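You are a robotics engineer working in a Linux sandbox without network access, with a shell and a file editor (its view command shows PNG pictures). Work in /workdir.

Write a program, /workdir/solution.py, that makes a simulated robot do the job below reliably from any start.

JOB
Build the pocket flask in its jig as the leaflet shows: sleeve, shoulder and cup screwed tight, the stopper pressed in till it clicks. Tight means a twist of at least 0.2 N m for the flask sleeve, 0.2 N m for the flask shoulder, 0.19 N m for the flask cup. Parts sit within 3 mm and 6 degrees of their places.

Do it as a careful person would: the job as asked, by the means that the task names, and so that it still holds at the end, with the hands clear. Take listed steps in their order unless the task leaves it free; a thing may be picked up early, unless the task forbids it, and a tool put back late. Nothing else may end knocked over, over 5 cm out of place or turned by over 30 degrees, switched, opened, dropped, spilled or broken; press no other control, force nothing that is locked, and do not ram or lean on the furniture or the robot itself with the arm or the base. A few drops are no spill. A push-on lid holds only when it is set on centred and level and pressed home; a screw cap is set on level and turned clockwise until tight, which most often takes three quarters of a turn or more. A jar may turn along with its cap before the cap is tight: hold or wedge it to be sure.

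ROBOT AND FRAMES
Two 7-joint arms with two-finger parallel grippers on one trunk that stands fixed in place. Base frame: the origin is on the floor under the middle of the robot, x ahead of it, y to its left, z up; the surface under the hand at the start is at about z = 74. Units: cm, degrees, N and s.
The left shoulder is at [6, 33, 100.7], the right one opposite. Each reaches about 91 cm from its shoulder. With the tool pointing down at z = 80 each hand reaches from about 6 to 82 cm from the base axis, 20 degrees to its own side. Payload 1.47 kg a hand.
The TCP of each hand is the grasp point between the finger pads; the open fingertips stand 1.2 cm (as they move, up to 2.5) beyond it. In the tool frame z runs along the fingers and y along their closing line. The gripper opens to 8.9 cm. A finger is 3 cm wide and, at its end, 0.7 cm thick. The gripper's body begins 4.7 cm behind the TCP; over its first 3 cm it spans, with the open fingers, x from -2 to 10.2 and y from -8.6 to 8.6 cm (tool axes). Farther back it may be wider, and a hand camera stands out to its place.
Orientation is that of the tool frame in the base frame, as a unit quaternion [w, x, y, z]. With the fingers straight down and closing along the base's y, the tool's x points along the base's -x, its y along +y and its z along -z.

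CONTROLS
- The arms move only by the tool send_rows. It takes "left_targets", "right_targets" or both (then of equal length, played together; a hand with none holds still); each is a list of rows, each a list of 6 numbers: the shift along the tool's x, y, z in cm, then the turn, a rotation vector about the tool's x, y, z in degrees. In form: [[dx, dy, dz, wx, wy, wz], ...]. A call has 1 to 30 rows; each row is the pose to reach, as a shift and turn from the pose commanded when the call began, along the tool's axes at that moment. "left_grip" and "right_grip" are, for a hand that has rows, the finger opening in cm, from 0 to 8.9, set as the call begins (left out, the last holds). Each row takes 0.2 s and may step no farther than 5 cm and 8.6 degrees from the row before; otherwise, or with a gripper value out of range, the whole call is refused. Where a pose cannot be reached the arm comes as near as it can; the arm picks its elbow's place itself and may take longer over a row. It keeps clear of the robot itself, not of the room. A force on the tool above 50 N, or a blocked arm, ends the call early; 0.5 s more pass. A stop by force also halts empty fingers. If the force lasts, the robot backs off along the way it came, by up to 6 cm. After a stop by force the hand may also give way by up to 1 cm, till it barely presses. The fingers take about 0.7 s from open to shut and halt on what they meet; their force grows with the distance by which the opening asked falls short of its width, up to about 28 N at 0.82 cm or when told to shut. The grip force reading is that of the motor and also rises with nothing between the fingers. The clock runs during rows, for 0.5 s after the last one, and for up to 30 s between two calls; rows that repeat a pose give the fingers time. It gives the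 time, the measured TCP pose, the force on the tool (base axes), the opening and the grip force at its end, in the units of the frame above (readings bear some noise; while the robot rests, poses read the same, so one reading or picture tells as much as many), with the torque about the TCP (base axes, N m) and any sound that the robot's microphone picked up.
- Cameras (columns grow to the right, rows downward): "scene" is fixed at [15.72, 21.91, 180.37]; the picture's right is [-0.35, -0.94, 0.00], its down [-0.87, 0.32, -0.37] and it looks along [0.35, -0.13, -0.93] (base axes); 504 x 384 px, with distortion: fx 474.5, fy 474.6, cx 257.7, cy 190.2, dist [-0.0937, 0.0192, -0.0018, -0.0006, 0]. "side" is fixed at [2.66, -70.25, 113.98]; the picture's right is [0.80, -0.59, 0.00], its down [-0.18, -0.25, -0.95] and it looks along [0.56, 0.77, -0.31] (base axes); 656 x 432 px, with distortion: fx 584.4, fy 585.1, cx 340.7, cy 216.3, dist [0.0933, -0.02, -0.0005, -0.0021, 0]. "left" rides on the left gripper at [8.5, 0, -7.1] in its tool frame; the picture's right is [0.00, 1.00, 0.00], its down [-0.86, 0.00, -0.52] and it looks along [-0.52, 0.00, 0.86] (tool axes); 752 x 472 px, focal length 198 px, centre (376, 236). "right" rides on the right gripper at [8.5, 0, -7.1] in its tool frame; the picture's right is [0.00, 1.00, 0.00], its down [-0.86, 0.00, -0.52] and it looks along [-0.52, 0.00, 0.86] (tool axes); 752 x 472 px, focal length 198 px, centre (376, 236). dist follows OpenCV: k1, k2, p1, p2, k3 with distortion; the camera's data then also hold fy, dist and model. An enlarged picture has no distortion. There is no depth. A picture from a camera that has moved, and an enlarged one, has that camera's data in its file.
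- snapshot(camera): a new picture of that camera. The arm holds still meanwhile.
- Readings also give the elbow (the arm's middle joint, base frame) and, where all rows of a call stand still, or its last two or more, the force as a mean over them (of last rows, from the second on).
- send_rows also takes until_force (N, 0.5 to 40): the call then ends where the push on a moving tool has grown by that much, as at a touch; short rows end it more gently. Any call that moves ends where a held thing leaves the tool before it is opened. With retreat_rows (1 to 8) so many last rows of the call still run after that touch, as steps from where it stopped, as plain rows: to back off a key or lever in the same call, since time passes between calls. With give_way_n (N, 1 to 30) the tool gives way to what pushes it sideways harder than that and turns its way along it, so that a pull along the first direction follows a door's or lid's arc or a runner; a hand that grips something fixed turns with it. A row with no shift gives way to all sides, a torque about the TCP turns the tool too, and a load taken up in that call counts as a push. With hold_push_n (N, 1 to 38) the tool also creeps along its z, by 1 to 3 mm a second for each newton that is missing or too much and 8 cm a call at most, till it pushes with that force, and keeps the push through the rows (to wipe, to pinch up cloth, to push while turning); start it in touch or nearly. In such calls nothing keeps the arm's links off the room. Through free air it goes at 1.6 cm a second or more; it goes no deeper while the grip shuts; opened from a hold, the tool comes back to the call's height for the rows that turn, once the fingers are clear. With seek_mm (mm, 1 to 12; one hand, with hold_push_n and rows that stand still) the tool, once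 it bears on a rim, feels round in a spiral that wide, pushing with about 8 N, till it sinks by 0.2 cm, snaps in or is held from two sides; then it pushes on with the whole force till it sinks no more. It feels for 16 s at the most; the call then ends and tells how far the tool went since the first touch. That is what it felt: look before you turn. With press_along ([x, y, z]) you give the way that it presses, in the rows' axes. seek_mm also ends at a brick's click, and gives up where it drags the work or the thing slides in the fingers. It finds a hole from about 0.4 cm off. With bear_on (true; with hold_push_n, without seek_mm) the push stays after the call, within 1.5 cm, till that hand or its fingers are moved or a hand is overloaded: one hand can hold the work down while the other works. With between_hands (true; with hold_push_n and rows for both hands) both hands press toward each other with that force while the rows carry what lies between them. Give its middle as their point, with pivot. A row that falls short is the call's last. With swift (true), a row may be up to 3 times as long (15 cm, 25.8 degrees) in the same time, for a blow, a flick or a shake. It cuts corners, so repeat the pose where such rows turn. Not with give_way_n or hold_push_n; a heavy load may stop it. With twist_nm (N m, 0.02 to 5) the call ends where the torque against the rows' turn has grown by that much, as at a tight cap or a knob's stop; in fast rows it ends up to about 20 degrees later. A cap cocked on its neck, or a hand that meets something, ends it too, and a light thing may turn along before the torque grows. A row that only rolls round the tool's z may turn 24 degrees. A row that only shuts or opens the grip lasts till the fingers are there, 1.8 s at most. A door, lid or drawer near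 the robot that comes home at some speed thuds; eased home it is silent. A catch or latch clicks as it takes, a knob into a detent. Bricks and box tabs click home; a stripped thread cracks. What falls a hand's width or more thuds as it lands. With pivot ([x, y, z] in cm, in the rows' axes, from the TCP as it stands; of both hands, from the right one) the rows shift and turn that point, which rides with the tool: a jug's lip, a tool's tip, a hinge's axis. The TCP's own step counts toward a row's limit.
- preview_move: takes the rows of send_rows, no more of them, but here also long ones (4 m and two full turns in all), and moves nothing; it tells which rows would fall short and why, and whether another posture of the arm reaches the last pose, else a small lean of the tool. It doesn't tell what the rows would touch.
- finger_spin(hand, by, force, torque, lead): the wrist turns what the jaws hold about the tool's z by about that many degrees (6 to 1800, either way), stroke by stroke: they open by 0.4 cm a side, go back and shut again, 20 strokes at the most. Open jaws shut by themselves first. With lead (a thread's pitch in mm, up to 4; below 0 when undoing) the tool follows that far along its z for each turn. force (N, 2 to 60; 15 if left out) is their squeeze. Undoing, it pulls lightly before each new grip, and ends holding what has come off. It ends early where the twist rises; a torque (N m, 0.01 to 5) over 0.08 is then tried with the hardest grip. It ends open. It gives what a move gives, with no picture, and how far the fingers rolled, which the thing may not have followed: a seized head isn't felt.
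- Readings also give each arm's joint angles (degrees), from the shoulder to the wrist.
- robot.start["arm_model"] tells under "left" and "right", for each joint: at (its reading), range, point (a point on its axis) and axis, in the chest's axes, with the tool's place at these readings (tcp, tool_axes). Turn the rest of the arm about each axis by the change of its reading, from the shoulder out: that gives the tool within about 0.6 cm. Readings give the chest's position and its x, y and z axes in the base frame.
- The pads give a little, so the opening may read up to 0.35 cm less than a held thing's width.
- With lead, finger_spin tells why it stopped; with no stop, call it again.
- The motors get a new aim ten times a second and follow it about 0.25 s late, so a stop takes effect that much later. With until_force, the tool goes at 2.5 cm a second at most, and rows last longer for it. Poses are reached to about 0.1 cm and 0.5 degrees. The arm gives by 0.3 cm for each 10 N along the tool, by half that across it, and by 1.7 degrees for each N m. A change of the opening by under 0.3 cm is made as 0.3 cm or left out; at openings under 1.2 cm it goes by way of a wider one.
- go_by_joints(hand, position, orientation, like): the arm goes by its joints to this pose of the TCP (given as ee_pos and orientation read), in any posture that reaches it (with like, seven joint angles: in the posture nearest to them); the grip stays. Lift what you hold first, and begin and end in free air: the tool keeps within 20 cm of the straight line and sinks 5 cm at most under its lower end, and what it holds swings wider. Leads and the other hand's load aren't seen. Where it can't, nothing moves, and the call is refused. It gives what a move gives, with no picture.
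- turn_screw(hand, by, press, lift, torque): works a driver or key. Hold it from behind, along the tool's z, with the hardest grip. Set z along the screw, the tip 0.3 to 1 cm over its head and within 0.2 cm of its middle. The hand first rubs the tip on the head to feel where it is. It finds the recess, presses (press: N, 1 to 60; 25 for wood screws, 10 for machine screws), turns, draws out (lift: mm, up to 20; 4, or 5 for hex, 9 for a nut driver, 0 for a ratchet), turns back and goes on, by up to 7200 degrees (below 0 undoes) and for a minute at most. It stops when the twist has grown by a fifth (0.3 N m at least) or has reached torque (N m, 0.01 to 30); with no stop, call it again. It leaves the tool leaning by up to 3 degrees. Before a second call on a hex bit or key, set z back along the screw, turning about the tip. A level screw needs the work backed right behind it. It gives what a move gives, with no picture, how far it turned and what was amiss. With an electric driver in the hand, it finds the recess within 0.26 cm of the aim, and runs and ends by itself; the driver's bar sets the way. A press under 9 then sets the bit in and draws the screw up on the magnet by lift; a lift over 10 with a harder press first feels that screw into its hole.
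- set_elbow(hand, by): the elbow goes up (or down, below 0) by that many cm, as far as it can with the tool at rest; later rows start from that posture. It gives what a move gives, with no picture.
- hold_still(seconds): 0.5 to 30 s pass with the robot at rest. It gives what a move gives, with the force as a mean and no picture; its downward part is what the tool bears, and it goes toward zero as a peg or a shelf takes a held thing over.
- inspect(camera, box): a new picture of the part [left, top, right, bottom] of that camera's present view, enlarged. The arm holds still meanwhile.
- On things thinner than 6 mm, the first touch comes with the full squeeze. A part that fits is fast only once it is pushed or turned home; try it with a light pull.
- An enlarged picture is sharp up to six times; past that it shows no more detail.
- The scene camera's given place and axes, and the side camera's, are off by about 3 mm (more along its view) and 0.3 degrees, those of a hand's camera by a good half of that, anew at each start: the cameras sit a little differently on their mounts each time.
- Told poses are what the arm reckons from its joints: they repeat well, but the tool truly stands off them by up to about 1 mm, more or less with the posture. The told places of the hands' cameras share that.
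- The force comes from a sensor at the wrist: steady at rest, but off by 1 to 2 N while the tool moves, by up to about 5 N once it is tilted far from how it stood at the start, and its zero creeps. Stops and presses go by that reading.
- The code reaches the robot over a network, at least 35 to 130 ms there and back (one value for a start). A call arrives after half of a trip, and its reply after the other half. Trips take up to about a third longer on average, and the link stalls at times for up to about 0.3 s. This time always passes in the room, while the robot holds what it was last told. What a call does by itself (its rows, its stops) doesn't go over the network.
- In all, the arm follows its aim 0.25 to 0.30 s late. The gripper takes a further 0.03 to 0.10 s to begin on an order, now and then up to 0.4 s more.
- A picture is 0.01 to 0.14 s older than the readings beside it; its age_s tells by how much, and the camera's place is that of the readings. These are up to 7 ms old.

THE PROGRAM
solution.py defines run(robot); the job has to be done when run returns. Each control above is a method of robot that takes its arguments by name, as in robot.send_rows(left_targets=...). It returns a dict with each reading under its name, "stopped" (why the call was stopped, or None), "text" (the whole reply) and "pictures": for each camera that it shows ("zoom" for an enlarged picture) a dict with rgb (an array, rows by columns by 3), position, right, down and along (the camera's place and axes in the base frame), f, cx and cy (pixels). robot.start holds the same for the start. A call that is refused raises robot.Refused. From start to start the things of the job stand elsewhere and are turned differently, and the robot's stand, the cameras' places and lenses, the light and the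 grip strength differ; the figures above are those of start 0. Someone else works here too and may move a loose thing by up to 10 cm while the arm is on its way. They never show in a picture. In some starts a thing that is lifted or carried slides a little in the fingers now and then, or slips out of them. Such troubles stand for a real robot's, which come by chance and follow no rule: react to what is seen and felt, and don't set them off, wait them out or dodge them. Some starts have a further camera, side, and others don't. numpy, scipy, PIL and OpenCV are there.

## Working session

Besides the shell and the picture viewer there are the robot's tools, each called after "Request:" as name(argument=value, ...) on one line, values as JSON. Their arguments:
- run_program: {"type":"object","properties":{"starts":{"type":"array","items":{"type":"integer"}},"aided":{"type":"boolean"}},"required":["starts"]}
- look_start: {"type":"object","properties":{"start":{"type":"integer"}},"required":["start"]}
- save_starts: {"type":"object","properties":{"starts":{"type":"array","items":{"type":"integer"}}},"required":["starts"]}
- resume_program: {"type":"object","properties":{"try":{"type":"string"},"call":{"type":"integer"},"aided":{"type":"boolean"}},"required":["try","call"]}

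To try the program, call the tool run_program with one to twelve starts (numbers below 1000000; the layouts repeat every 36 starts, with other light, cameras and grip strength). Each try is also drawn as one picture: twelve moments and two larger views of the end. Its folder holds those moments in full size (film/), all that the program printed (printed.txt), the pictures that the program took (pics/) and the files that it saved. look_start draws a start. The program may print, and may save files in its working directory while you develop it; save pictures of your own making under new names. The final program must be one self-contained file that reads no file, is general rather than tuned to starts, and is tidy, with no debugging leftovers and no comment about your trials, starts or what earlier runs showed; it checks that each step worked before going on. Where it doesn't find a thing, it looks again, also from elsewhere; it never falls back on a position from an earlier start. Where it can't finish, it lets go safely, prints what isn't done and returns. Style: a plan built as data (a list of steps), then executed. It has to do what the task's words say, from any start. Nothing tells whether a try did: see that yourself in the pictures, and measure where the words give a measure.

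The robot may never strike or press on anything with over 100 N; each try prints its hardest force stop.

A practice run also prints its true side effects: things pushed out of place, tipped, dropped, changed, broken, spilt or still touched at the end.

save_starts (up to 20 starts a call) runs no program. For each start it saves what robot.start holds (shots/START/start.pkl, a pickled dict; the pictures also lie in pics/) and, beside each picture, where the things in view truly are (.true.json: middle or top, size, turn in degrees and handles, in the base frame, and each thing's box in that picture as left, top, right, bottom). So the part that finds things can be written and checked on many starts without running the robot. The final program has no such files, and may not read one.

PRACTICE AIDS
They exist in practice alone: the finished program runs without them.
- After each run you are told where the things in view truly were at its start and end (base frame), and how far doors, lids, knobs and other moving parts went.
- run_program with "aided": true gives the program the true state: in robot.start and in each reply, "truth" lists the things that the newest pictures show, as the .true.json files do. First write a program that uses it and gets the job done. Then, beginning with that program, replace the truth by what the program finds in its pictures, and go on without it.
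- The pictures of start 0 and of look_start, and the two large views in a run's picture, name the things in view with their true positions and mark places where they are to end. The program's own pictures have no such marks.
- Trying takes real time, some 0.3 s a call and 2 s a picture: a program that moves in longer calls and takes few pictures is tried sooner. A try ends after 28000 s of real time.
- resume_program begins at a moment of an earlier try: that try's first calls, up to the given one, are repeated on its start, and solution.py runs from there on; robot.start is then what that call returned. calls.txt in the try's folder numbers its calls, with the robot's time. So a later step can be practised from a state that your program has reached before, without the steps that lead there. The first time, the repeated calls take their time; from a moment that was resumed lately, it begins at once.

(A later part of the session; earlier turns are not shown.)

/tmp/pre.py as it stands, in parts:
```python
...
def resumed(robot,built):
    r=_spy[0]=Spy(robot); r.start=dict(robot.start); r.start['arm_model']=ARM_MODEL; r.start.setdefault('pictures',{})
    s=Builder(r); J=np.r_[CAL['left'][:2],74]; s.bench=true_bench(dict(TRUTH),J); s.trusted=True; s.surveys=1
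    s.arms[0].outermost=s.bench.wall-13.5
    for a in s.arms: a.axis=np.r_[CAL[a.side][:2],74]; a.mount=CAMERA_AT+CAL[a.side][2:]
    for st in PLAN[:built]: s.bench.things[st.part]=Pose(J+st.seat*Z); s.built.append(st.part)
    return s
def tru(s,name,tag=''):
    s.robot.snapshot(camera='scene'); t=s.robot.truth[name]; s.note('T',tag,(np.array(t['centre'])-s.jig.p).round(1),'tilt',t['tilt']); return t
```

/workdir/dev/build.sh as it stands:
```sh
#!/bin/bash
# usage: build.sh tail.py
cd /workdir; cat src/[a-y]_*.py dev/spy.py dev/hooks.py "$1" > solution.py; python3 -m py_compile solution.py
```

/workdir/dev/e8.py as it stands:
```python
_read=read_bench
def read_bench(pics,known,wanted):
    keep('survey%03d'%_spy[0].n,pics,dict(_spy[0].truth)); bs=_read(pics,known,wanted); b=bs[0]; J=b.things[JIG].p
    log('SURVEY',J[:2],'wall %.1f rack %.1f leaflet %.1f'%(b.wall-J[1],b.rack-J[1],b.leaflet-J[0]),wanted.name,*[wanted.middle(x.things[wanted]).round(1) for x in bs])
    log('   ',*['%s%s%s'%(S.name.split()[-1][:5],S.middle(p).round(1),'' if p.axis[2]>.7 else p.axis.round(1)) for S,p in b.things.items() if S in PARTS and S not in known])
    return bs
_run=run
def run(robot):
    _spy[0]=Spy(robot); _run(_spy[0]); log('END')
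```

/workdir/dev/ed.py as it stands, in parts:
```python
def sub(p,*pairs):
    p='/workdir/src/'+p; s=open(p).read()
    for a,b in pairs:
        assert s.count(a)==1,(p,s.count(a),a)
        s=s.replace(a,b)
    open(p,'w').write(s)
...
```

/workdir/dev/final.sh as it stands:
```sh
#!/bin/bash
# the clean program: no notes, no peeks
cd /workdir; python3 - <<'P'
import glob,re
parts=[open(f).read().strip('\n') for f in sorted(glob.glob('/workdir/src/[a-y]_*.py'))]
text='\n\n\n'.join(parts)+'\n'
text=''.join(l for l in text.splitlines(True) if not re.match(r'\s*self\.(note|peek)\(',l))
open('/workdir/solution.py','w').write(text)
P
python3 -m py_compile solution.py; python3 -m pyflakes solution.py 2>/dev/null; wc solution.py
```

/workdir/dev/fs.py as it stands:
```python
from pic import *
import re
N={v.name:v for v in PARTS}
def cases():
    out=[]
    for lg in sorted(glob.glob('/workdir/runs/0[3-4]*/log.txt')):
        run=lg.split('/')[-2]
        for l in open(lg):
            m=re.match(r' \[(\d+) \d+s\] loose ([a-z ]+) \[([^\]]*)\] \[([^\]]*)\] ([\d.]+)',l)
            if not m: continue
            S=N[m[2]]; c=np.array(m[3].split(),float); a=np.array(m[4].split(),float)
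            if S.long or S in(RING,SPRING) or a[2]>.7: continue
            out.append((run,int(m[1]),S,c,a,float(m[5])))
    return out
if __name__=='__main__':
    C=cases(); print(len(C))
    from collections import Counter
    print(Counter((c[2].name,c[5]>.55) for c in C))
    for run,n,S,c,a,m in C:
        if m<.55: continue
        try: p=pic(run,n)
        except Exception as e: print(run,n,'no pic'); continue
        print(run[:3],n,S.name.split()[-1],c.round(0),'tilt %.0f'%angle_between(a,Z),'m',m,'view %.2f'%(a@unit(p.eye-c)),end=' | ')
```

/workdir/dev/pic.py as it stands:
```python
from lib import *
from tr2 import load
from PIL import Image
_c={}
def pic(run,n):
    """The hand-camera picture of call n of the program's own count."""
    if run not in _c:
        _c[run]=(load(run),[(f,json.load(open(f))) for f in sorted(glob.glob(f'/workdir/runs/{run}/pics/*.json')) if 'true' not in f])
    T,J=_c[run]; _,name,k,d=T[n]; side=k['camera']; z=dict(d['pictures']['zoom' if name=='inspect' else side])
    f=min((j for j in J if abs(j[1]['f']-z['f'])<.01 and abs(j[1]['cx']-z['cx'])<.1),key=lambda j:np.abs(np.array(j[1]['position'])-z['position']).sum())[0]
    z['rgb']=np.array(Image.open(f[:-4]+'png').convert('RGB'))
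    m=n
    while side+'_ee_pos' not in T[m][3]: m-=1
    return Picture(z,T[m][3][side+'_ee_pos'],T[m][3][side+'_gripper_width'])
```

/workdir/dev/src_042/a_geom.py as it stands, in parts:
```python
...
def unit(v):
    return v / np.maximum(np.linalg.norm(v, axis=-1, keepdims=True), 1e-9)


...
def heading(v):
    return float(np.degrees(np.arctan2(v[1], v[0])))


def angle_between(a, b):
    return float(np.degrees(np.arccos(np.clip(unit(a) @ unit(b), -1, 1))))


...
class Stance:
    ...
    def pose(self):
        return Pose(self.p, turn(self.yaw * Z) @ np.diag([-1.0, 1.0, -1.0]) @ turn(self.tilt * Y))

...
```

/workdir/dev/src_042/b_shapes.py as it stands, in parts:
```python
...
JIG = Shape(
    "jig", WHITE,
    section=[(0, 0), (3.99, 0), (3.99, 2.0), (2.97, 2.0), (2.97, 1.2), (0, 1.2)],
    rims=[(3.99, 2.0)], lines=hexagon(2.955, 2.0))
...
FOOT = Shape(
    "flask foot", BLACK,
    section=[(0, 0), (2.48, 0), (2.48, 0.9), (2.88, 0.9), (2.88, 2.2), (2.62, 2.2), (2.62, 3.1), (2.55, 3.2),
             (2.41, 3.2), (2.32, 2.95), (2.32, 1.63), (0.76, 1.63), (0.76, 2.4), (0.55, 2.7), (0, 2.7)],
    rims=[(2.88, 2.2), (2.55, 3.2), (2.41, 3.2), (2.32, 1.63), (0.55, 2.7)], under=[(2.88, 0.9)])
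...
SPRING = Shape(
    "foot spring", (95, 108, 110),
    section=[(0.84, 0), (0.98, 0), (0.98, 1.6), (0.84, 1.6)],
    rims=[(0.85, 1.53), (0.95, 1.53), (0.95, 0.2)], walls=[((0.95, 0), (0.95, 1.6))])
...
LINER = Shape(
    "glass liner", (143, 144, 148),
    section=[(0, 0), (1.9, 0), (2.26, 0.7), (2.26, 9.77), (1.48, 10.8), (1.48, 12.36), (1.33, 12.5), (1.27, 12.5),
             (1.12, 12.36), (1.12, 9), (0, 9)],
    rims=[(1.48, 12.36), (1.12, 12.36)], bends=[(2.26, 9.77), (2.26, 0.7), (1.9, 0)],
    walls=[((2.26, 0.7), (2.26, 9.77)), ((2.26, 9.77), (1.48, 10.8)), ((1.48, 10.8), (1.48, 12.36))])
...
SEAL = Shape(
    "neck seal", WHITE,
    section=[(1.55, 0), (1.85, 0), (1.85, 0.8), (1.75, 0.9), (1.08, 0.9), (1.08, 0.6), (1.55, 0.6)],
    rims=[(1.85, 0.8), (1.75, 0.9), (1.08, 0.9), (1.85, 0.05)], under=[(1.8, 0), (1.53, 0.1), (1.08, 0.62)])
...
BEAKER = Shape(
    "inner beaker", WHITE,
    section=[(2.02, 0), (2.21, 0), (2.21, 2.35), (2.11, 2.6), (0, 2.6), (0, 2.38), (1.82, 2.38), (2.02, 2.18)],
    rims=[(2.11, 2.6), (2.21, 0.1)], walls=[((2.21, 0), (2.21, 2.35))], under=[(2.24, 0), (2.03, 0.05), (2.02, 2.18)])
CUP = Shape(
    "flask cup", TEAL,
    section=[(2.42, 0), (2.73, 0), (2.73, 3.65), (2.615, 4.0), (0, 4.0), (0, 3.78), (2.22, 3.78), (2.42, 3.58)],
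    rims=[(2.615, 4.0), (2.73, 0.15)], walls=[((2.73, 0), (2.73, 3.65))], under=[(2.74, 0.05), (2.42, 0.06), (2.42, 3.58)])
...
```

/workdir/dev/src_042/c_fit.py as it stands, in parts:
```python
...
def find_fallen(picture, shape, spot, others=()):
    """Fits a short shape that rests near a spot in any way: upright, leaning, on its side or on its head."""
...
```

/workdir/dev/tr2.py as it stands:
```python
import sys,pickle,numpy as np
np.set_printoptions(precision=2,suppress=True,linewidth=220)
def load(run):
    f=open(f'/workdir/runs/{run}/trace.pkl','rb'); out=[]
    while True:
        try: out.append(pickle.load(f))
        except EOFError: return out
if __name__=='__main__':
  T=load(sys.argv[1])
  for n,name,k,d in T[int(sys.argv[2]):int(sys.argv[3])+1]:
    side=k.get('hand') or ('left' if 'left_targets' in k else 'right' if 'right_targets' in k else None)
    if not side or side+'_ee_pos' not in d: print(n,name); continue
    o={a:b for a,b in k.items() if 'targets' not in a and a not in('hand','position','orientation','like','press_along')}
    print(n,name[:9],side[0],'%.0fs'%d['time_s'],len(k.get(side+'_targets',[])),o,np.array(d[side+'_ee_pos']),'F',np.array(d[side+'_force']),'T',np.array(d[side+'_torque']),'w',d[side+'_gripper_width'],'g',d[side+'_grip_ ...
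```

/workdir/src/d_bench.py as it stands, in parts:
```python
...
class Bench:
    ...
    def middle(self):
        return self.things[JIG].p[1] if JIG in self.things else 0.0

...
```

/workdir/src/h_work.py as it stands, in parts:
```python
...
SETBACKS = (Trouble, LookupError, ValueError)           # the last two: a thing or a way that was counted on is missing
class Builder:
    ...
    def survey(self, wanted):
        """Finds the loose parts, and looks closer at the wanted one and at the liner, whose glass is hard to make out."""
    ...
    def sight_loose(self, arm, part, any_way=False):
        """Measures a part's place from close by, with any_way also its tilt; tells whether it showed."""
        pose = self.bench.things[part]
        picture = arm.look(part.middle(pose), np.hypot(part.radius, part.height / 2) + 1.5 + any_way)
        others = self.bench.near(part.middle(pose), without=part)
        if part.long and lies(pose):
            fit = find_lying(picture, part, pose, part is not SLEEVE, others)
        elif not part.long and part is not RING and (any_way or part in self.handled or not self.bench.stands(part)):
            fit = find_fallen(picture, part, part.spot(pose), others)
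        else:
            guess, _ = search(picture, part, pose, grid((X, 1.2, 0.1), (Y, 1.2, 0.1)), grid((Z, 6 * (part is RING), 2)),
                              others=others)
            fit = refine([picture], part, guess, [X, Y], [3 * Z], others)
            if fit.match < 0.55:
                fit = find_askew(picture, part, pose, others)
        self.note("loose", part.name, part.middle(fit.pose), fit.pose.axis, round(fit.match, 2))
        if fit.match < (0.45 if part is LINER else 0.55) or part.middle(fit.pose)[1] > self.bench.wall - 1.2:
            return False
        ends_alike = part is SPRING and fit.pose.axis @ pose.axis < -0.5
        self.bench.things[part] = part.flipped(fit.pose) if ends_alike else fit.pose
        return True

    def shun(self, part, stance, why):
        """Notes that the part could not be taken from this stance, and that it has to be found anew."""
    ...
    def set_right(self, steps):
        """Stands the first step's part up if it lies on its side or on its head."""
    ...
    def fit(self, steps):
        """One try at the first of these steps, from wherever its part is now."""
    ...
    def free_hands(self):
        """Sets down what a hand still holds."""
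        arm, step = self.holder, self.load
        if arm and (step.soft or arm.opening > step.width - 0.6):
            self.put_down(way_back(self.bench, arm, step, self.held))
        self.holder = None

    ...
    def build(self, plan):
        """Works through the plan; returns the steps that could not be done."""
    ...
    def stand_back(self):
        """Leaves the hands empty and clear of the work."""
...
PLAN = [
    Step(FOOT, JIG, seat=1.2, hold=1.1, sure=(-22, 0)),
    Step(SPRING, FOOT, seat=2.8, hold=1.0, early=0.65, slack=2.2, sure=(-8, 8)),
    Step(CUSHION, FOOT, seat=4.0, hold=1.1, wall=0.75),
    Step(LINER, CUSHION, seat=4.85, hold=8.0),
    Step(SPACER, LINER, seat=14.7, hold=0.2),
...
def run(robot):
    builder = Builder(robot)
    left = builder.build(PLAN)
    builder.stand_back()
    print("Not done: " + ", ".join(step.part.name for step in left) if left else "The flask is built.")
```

```bash
cd /workdir/dev; cat ed.py; python3 - <<'P'
from ed import *
sub('h_work.py',
("""        if fit.match < (0.45 if part is LINER else 0.55) or part.middle(fit.pose)[1] > self.bench.wall - 1.2:
            return False
        ends_alike = part is SPRING and fit.pose.axis @ pose.axis < -0.5
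""","""        if fit.match < (0.45 if part is LINER else 0.55) or part.middle(fit.pose)[1] > self.bench.wall - 1.2:
            return False
        side_on = not part.long and abs(fit.pose.axis @ unit(picture.eye - part.middle(fit.pose))) < 0.2
        if any_way and side_on and part is not SPRING:      # then either end fits, and so does any pair of straight lines
            return False
        ends_alike = (side_on or part is SPRING) and fit.pose.axis @ pose.axis < -0.5
"""))
P
cat > fs2.py <<'P'
from fs import *
import multiprocessing as mp
C=[c for c in cases() if c[0][:3] in('047','049') and c[2] in(FOOT,CUP) and abs(c[3][2]-76.8)<.6 and c[3][1]<30.5 and c[3][0]>34]
def job(a):
    (run,n,S,c,ax,m),k=a; p=pic(run,n); rng=np.random.default_rng(n*10+k)
    if abs(ax@unit(p.eye-c))<.2 and m>.55: return None
    t=time.time(); f=find_fallen(p,S,np.r_[c[:2]+rng.uniform(-.6,.6,2),74])
    return run[:3],n,S.name[6:],'%.0f/%.0f/%.2f'%(heading(f.pose.axis),angle_between(f.pose.axis,Z),f.match),time.time()-t
with mp.Pool(2) as P: R=[r for r in P.map(job,[(c,k) for c in C for k in range(3)]) if r]
for i in range(0,len(R),3): print(R[i][:3],*[r[3] for r in R[i:i+3]])
print(np.mean([r[4] for r in R]))
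P
OMP_NUM_THREADS=1 python3 fs2.py
```

```text
def sub(p,*pairs):
    p='/workdir/src/'+p; s=open(p).read()
    for a,b in pairs:
        assert s.count(a)==1,(p,s.count(a),a)
        s=s.replace(a,b)
    open(p,'w').write(s)
def between(p,a,b,new):
    p='/workdir/src/'+p; s=open(p).read(); i=s.index(a); j=s.index(b,i) if b else len(s)
    open(p,'w').write(s[:i]+new+s[j:])
('047', 76, 'cup') -100/90/0.76 -100/90/0.75 -100/90/0.76
('047', 92, 'cup') -103/90/0.77 -103/90/0.77 -103/90/0.77
('047', 72, 'cup') 81/90/0.81 81/90/0.79 81/90/0.78
('047', 88, 'cup') 81/90/0.83 81/90/0.83 81/90/0.76
('047', 150, 'foot') -120/90/0.68 -120/90/0.67 -120/90/0.68
('047', 167, 'foot') -127/90/0.64 -127/90/0.63 -127/90/0.63
('047', 72, 'cup') 77/90/0.74 77/90/0.81 77/90/0.80
('047', 88, 'cup') 79/90/0.76 79/90/0.80 79/90/0.77
('047', 92, 'cup') 79/90/0.98 79/90/0.98 79/90/0.98
('049', 40, 'foot') -127/90/0.64 -127/90/0.63 -127/90/0.64
('049', 94, 'foot') -127/90/0.65 -127/90/0.65 -127/90/0.64
('049', 98, 'foot') 53/90/0.65 53/90/0.66 53/90/0.65
('049', 164, 'foot') -127/90/0.62 -127/90/0.61 -127/90/0.55
('049', 204, 'foot') -127/90/0.64 -127/90/0.63 -127/90/0.63
('049', 246, 'foot') -127/90/0.64 -127/90/0.64 -127/90/0.64
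('049', 286, 'foot') -127/90/0.65 -127/90/0.63 -127/90/0.64
('049', 641, 'cup') 80/90/0.74 81/90/0.79 81/90/0.79
('049', 644, 'cup') 81/90/0.95 81/90/0.95 81/90/0.95
4.1998435788684425
```

```bash
cd /workdir/dev; python3 - <<'P'
from pic import *
p=pic('049_start3',98); print(np.array([-.604,-.797,0])@unit(p.eye-[45.7,16.8,76.9]))
P
cd /workdir; grep -vE "^    fit|^    [a-z]" runs/049_start3/log.txt | sed -n '/TRUTH after inner beaker/,$p' | cut -c1-170;  grep -vE "^    fit|^    [a-z]" runs/048_start9/log.txt | sed -n '/TRUTH after glass liner/,/TRUTH after spacer/p' | cut -c1-170
```

```text
-0.17724776641141665
 [600 2468s] TRUTH after inner beaker [51.5, -0.9, 94.7] 53.0 tilt 0 [93.4, 96.0]
 [600 2468s] way flask cup right [  1.97   8.   160.   160.  ] [51.459 -0.962 92.5  ]
 [603 2480s] loose flask cup [ 67.344 -26.613  76.479] [ 0.554 -0.015  0.833] 0.25
 [603 2480s] TROUBLE flask cup the flask cup does not show where it was looked for
SURVEY [51.459 -0.962] wall 53.8 rack -48.8 leaflet 20.7 flask cup [ 68.6 -27.4  76.7] [ 69.2 -23.4  76.7] [ 64.  -26.2  76. ] [ 67.2 -31.2  76.7] [ 76.6 -16.4  76.7]
 [641 2561s] loose flask cup [ 68.626 -27.236  76.73 ] [0.174 0.985 0.   ] 0.74
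 [641 2561s] way flask cup right [ 12.151  89.    259.989  68.854] [ 61.752 -38.203  75.11 ]
 [644 2575s] loose flask cup [ 68.635 -27.239  76.73 ] [0.159 0.987 0.   ] 0.93
 [647 2585s] grip 5.47 24.5 [1.41 0.1  0.42]
 [657 2610s] loose flask cup [ 61.491 -38.686  76.   ] [0. 0. 1.] 0.95
 [657 2610s] way flask cup right [  0.618   0.    120.    120.   ] [51.459 -0.962 92.5  ]
 [660 2622s] loose flask cup [ 61.614 -38.749  76.   ] [0. 0. 1.] 0.98
 [663 2632s] grip 5.51 23.7 [ 1.4  -0.04  0.3 ]
 [670 2647s] put [ 0.076 -0.018 18.859] [ 1.4 -0.7  1.1]
 [671 2694s] spin [-0.042 -0.019 18.469] 545.0 the twist at the wrist rose to the torque asked for [ 1.36 -0.1   0.34] None
 [674 2697s] check [ 0.11  -0.026 -0.058] 0.5 0.0 0.89
 [675 2697s] TRUTH after flask cup [51.5, -1.0, 94.5] 59.0 tilt 0 [92.5, 96.5]
END
 [120 829s] TRUTH after glass liner [56.7, 4.0, 85.1] 107.0 tilt 0 [78.9, 91.4]
 [120 829s] way spacer ring left [ 0.693  0.    60.    60.   ] [56.508  3.944 88.7  ]
 [123 840s] loose spacer ring [70.432 36.842 73.825] [-0.209 -0.329  0.921] 0.44
 [123 840s] TROUBLE spacer ring the spacer ring does not show where it was looked for
SURVEY [56.508  3.944] wall 53.9 rack -49.1 leaflet 21.7 spacer ring [69.8 36.4 74.6] [76.8 -4.2 76.6] [51.6  1.2 76.6] [54.4 -1.  76.6] [ 76.6 -12.6  76.6]
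 [159 928s] loose spacer ring [70.083 36.537 74.6  ] [-0. -0. -1.] 0.99
 [159 928s] way spacer ring left [  4.602 140.     80.    278.409] [66.589 41.398 78.412]
 [163 940s] loose spacer ring [70.126 36.601 74.6  ] [ 0. -0. -1.] 0.9
 [166 947s] grip 5.2 23.1 [-1.87 -0.28  0.17]
 [178 982s] loose spacer ring [67.22  38.291 74.6  ] [0. 0. 1.] 0.91
 [178 982s] way spacer ring left [ 0.67  0.   60.   60.  ] [56.508  3.944 88.7  ]
 [181 989s] loose spacer ring [67.207 38.272 74.6  ] [0. 0. 1.] 0.9
 [184 997s] grip 5.24 23.6 [-1.59  0.04  0.83]
 [190 1008s] put [ 0.183 -0.034 14.613] [-2.3  0.3  1.1]
 [193 1012s] check [ 0.172 -0.032 -0.016] 0.2 0.0 0.78
 [194 1012s] TRUTH after spacer ring [56.7, 4.0, 89.3] -51.0 tilt 0 [88.7, 89.9]
```

```bash
cd /workdir; cat runs/042_start330/printed.txt | tail -14; ls runs/042_start330 | head; tail -3 runs/042_start330/calls.txt; echo; tail -5 runs/043_start330/printed.txt; ls runs/043_start330 | grep -v '^k' | head -20; grep -n -iE "left|leav|slip" runs/042_start330/calls.txt | head
```

```text
flask shoulder: done
carrying ring: done
flask stopper: done
inner beaker: stopped in row 8 (right hand): the held thing left the tool; the commanded pose is now the measured one
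inner beaker: it cannot be stood up
inner beaker: it cannot be stood up
inner beaker: it cannot be stood up
inner beaker: it cannot be stood up
inner beaker: it cannot be stood up
inner beaker: it cannot be stood up
inner beaker: it cannot be stood up
inner beaker: it cannot be stood up
inner beaker: it cannot be stood up
Not done: inner beaker, flask cup
calls.txt
film
film.png
pics
printed.txt
solution.py
650 1599.6 s send_rows
651 1599.7 s inspect
652 1607.7 s send_rows

carrying ring: done
flask stopper: done
inner beaker: done
flask cup: done
The flask is built.
calls.txt
film
film.png
log.txt
pics
printed.txt
side_068_foot_after.png
side_084_spring_after.png
side_100_cushion_after.png
side_115_liner_after.png
side_131_ring_after.png
side_240_sleeve_after.png
side_258_seal_after.png
side_269_seal_after.png
side_293_shoulder_after.png
side_310_ring_after.png
side_330_stopper_after.png
side_347_beaker_after.png
side_370_cup_after.png
solution.py
```

```bash
cd /workdir; awk '$1>300 && $1<375 {printf "%s:%s ", $1, substr($4,1,4)}' runs/042_start330/calls.txt; echo; (cd dev; python3 res2.py 043_start330 60) > /tmp/pre.py; cat dev/e8.py /tmp/pre.py - > /tmp/tail.py <<'P'
def run(robot):
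    s=resumed(robot,10); s.trusted=False; s.handled={BEAKER}; del s.bench.things[BEAKER]
    print(s.build(PLAN[10:])); s.stand_back()
P
dev/build.sh /tmp/tail.py
```

```text
301:send 302:send 303:send 304:insp 305:send 306:send 307:send 308:insp 309:send 310:send 311:send 312:send 313:send 314:send 315:insp 316:insp 317:send 318:send 319:send 320:go_b 321:send 322:send 323:insp 324:send 325:send 326:send 327:insp 328:send 329:send 330:send 331:send 332:send 333:send 334:send 335:insp 336:send 337:insp 338:go_b 339:send 340:send 341:send 342:snap 343:send 344:snap 345:send 346:snap 347:send 348:snap 349:send 350:snap 351:send 352:snap 353:send 354:send 355:send 356:send 357:snap 358:send 359:snap 360:send 361:snap 362:send 363:snap 364:send 365:snap 366:send 367:snap 368:send 369:send 370:send 371:insp 372:send 373:send 374:snap 
```

Request:
resume_program(try="042_start330", call=337, aided=true)

```text
start 330: the program ran to its end; ended at 1235 s after 116 calls; force stops 0; side effects: none; picture: runs/050_start330/film.png
truly, at the start (base frame, cm): flask foot middle [45.5, 16.5, 75.6], turned 132.0 degrees; foot spring middle [70.8, 19.7, 74.8], turned 154.0 degrees; liner cushion middle [56.1, 36.9, 75.1], turned -100.0 degrees; slim glass liner middle [60.4, 50.5, 80.2], turned -172.0 degrees; spacer ring middle [73.4, 10.1, 74.6], turned 62.0 degrees; neck seal middle [47.5, -8.3, 74.4], turned 72.0 degrees; carrying ring middle [67.5, -10.6, 76.3], turned -90.0 degrees; inner beaker middle [47.9, -19.4, 75.3], turned 37.0 degrees; flask sleeve middle [70.7, 38.7, 76.9], turned -8.0 degrees; flask shoulder middle [60.6, 3.2, 76.0], turned 121.0 degrees; flask stopper middle [49.3, 6.1, 75.3], turned 98.0 degrees; flask cup middle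 [59.2, -23.7, 76.0], turned 170.0 degrees; temperature probe middle [42.7, -36.4, 74.7], turned 0.0 degrees; temperature probe middle [50.7, -36.4, 74.7], turned 0.0 degrees; temperature probe middle [46.7, -37.6, 74.7], turned 0.0 degrees; temperature probe middle [54.7, -37.6, 74.7], turned 0.0 degrees
truly, at the end (base frame, cm): flask foot middle [61.5, 14.0, 76.8], turned 149.0 degrees; foot spring middle [61.5, 14.0, 77.6], turned 148.0 degrees; liner cushion middle [61.4, 14.0, 79.1], turned -101.0 degrees; slim glass liner middle [61.4, 14.0, 85.1], turned -172.0 degrees; spacer ring middle [61.4, 14.0, 89.3], turned 61.0 degrees; neck seal middle [61.5, 14.0, 91.2], turned 24.0 degrees; carrying ring middle [61.5, 13.0, 92.1], turned -90.0 degrees; inner beaker middle [61.4, 14.0, 94.7], turned -131.0 degrees; flask sleeve middle [61.5, 14.0, 84.1], turned -120.0 degrees; flask shoulder middle [61.5, 14.0, 92.0], turned -120.0 degrees; flask stopper middle [61.5, 14.0, 94.1], turned 95.0 degrees; flask cup middle [61.5, 14.0, 94.5], turned 89.0 degrees; temperature probe middle [42.7, -36.4, 74.7], turned 0.0 degrees; temperature probe middle [50.7, -36.4, 74.7], turned 0.0 degrees; temperature probe middle [46.7, -37.6, 74.7], turned 0.0 degrees; temperature probe middle [54.7, -37.6, 74.7], turned 0.0 degrees
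inner beaker: done
flask cup: done
[]
```

```bash
cd /workdir; grep -vE "^    fit|^    [a-z]" runs/050_start330/log.txt | cut -c1-150 | head -14; (cd dev; python3 res2.py 047_start20 60) > /tmp/pre.py; cat dev/e8.py /tmp/pre.py - > /tmp/tail.py <<'P'
def run(robot):
    s=resumed(robot,0); s.trusted=False; s.handled={SEAL}; s.bench.things={JIG:s.bench.things[JIG]}
    for k in range(3):
        try:
            s.survey(SEAL); s.set_right([PLAN[6]]+[x for x in PLAN if x.part is not SEAL]); break
        except SETBACKS as e:
            s.note('TROUBLE',e); s.free_hands()
    tru(s,'neck seal'); s.stand_back()
P
dev/build.sh /tmp/tail.py
```

```text
SURVEY [61.485 13.998] wall 53.4 rack -49.2 leaflet 21.5 inner beaker [62.8  6.  76.2] [81.4  0.8 76.2] [65.2 10.4 76.1] [57.8 10.4 76.1] [65.4  0.  7
 [34 970s] loose inner beaker [62.673  6.144 76.21 ] [-0.999 -0.047  0.   ] 0.72
 [38 990s] loose inner beaker [62.749  6.164 76.21 ] [0.999 0.043 0.   ] 0.64
 [38 990s] way inner beaker right [ 21.323 -15.     92.471  93.128] [52.187 -2.073 76.21 ]
 [42 1011s] loose inner beaker [62.654  6.246 76.21 ] [-0.998 -0.056  0.   ] 0.67
 [45 1021s] grip 2.56 22.4 [0.12 0.66 0.28]
 [54 1036s] loose inner beaker [53.58  -1.903 76.21 ] [-0.999 -0.052  0.   ] 0.66
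 [57 1048s] loose inner beaker [53.615 -1.855 76.21 ] [-0.998 -0.07   0.   ] 0.72
 [57 1048s] way inner beaker right [  4.574  89.      3.985 329.767] [45.942  9.732 74.899]
 [60 1054s] loose inner beaker [53.592 -1.834 76.21 ] [-0.998 -0.066  0.   ] 0.73
 [63 1062s] grip 4.48 25.0 [0.16 0.29 0.06]
 [74 1095s] loose inner beaker [45.436  9.917 75.3  ] [0. 0. 1.] 0.93
 [74 1095s] way inner beaker left [  0.613   0.    130.    130.   ] [61.485 13.998 93.45 ]
 [77 1104s] loose inner beaker [45.594  9.812 75.3  ] [0. 0. 1.] 0.81
```

Request:
resume_program(try="047_start20", call=127, aided=true)

```text
start 20: the program ran to its end; ended at 529 s after 60 calls; force stops 0; side effects: none; picture: runs/051_start20/film.png
truly, at the start (base frame, cm): flask foot middle [53.6, 17.1, 75.6], turned -92.0 degrees; foot spring middle [74.1, -10.9, 74.8], turned 140.0 degrees; liner cushion middle [65.3, -10.4, 75.1], turned 15.0 degrees; slim glass liner middle [43.7, -4.7, 80.2], turned -4.0 degrees; spacer ring middle [74.9, 13.8, 74.6], turned -87.0 degrees; neck seal middle [60.2, 9.1, 74.4], turned 162.0 degrees; carrying ring middle [67.5, -25.6, 76.3], turned -90.0 degrees; inner beaker middle [45.4, -23.0, 75.3], turned 44.0 degrees; flask sleeve middle [42.4, 25.2, 76.9], turned -56.0 degrees; flask shoulder middle [71.2, 2.3, 76.0], turned 55.0 degrees; flask stopper middle [56.3, -17.2, 75.3], turned -44.0 degrees; flask cup middle [62.5, -35.2, 76.0], turned 43.0 degrees; temperature probe middle [50.7, -51.4, 74.7], turned 0.0 degrees; temperature probe middle [58.7, -51.4, 74.7], turned 0.0 degrees; test flask middle [69.5, -55.0, 83.9], turned -90.0 degrees; temperature probe middle [54.7, -52.6, 74.7], turned 0.0 degrees
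truly, at the end (base frame, cm): flask foot middle [53.6, 17.1, 75.6], turned -92.0 degrees; foot spring middle [74.1, -10.9, 74.8], turned 140.0 degrees; liner cushion middle [65.3, -10.4, 75.1], turned 15.0 degrees; slim glass liner middle [43.7, -4.7, 80.2], turned -4.0 degrees; spacer ring middle [74.9, 13.8, 74.6], turned -87.0 degrees; neck seal middle [59.8, 31.1, 74.4], turned -27.0 degrees; carrying ring middle [67.5, -25.6, 76.3], turned -90.0 degrees; inner beaker middle [45.4, -23.0, 75.3], turned 44.0 degrees; flask sleeve middle [42.4, 25.2, 76.9], turned -56.0 degrees; flask shoulder middle [71.2, 2.3, 76.0], turned 55.0 degrees; flask stopper middle [56.3, -17.2, 75.3], turned -44.0 degrees; flask cup middle [53.5, -33.3, 76.0], turned 42.0 degrees; temperature probe middle [42.7, -51.4, 74.7], turned 0.0 degrees; temperature probe middle [50.7, -51.4, 74.7], turned 0.0 degrees; temperature probe middle [46.7, -52.6, 74.7], turned 0.0 degrees; temperature probe middle [54.7, -52.6, 74.7], turned 0.0 degrees
```

```bash
cd /workdir; grep -vE "^    [a-z]" runs/051_start20/log.txt | cut -c1-170; cd dev; python3 - <<'P'
from pic import *
for n in (34,38,42,54,57,60):
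    p=pic('050_start330',n); c=np.array([62.7,6.2,76.2]) if n<50 else np.array([53.6,-1.9,76.2]); print(n,round(np.array([-1,-.05,0])@unit(p.eye-c),2))
P
```

```text
SURVEY [61.522 -1.008] wall 53.8 rack -49.2 leaflet 19.3 neck seal [54.2 28.8 74.4] [ 70.2 -48.4  75.8] [ 66.2 -48.4  75.8] [80.  -4.6 75.8] [79.6  3.  75.8]
 [35 460s] loose glass liner [43.673 -4.711 80.25 ] [0. 0. 1.] 0.67
 [38 470s] loose neck seal [54.212 28.794 74.45 ] [ 0. -0. -1.] 0.93
 [38 470s] way neck seal left [  6.396 140.    210.    269.97 ] [59.522 32.578 78.603]
 [42 485s] loose neck seal [54.328 28.908 74.45 ] [-0. -0. -1.] 0.97
 [45 492s] grip 2.39 3.0 [ 0.21 -0.06 -0.39]
 [58 525s] loose neck seal [59.78  31.106 74.45 ] [0. 0. 1.] 0.89
 [59 525s] T  [-1.7 32.1  0.4] tilt 0
34 0.12
38 0.29
42 0.01
54 0.03
57 0.45
60 0.55
```

```bash
cd /workdir; dev/final.sh; cp solution.py dev/solution_052.py; rm -rf dev/src_052; cp -r src dev/src_052; grep -nE "note\(|peek\(|truth|open\(" solution.py
```

```text
 1919 12262 98791 solution.py
```

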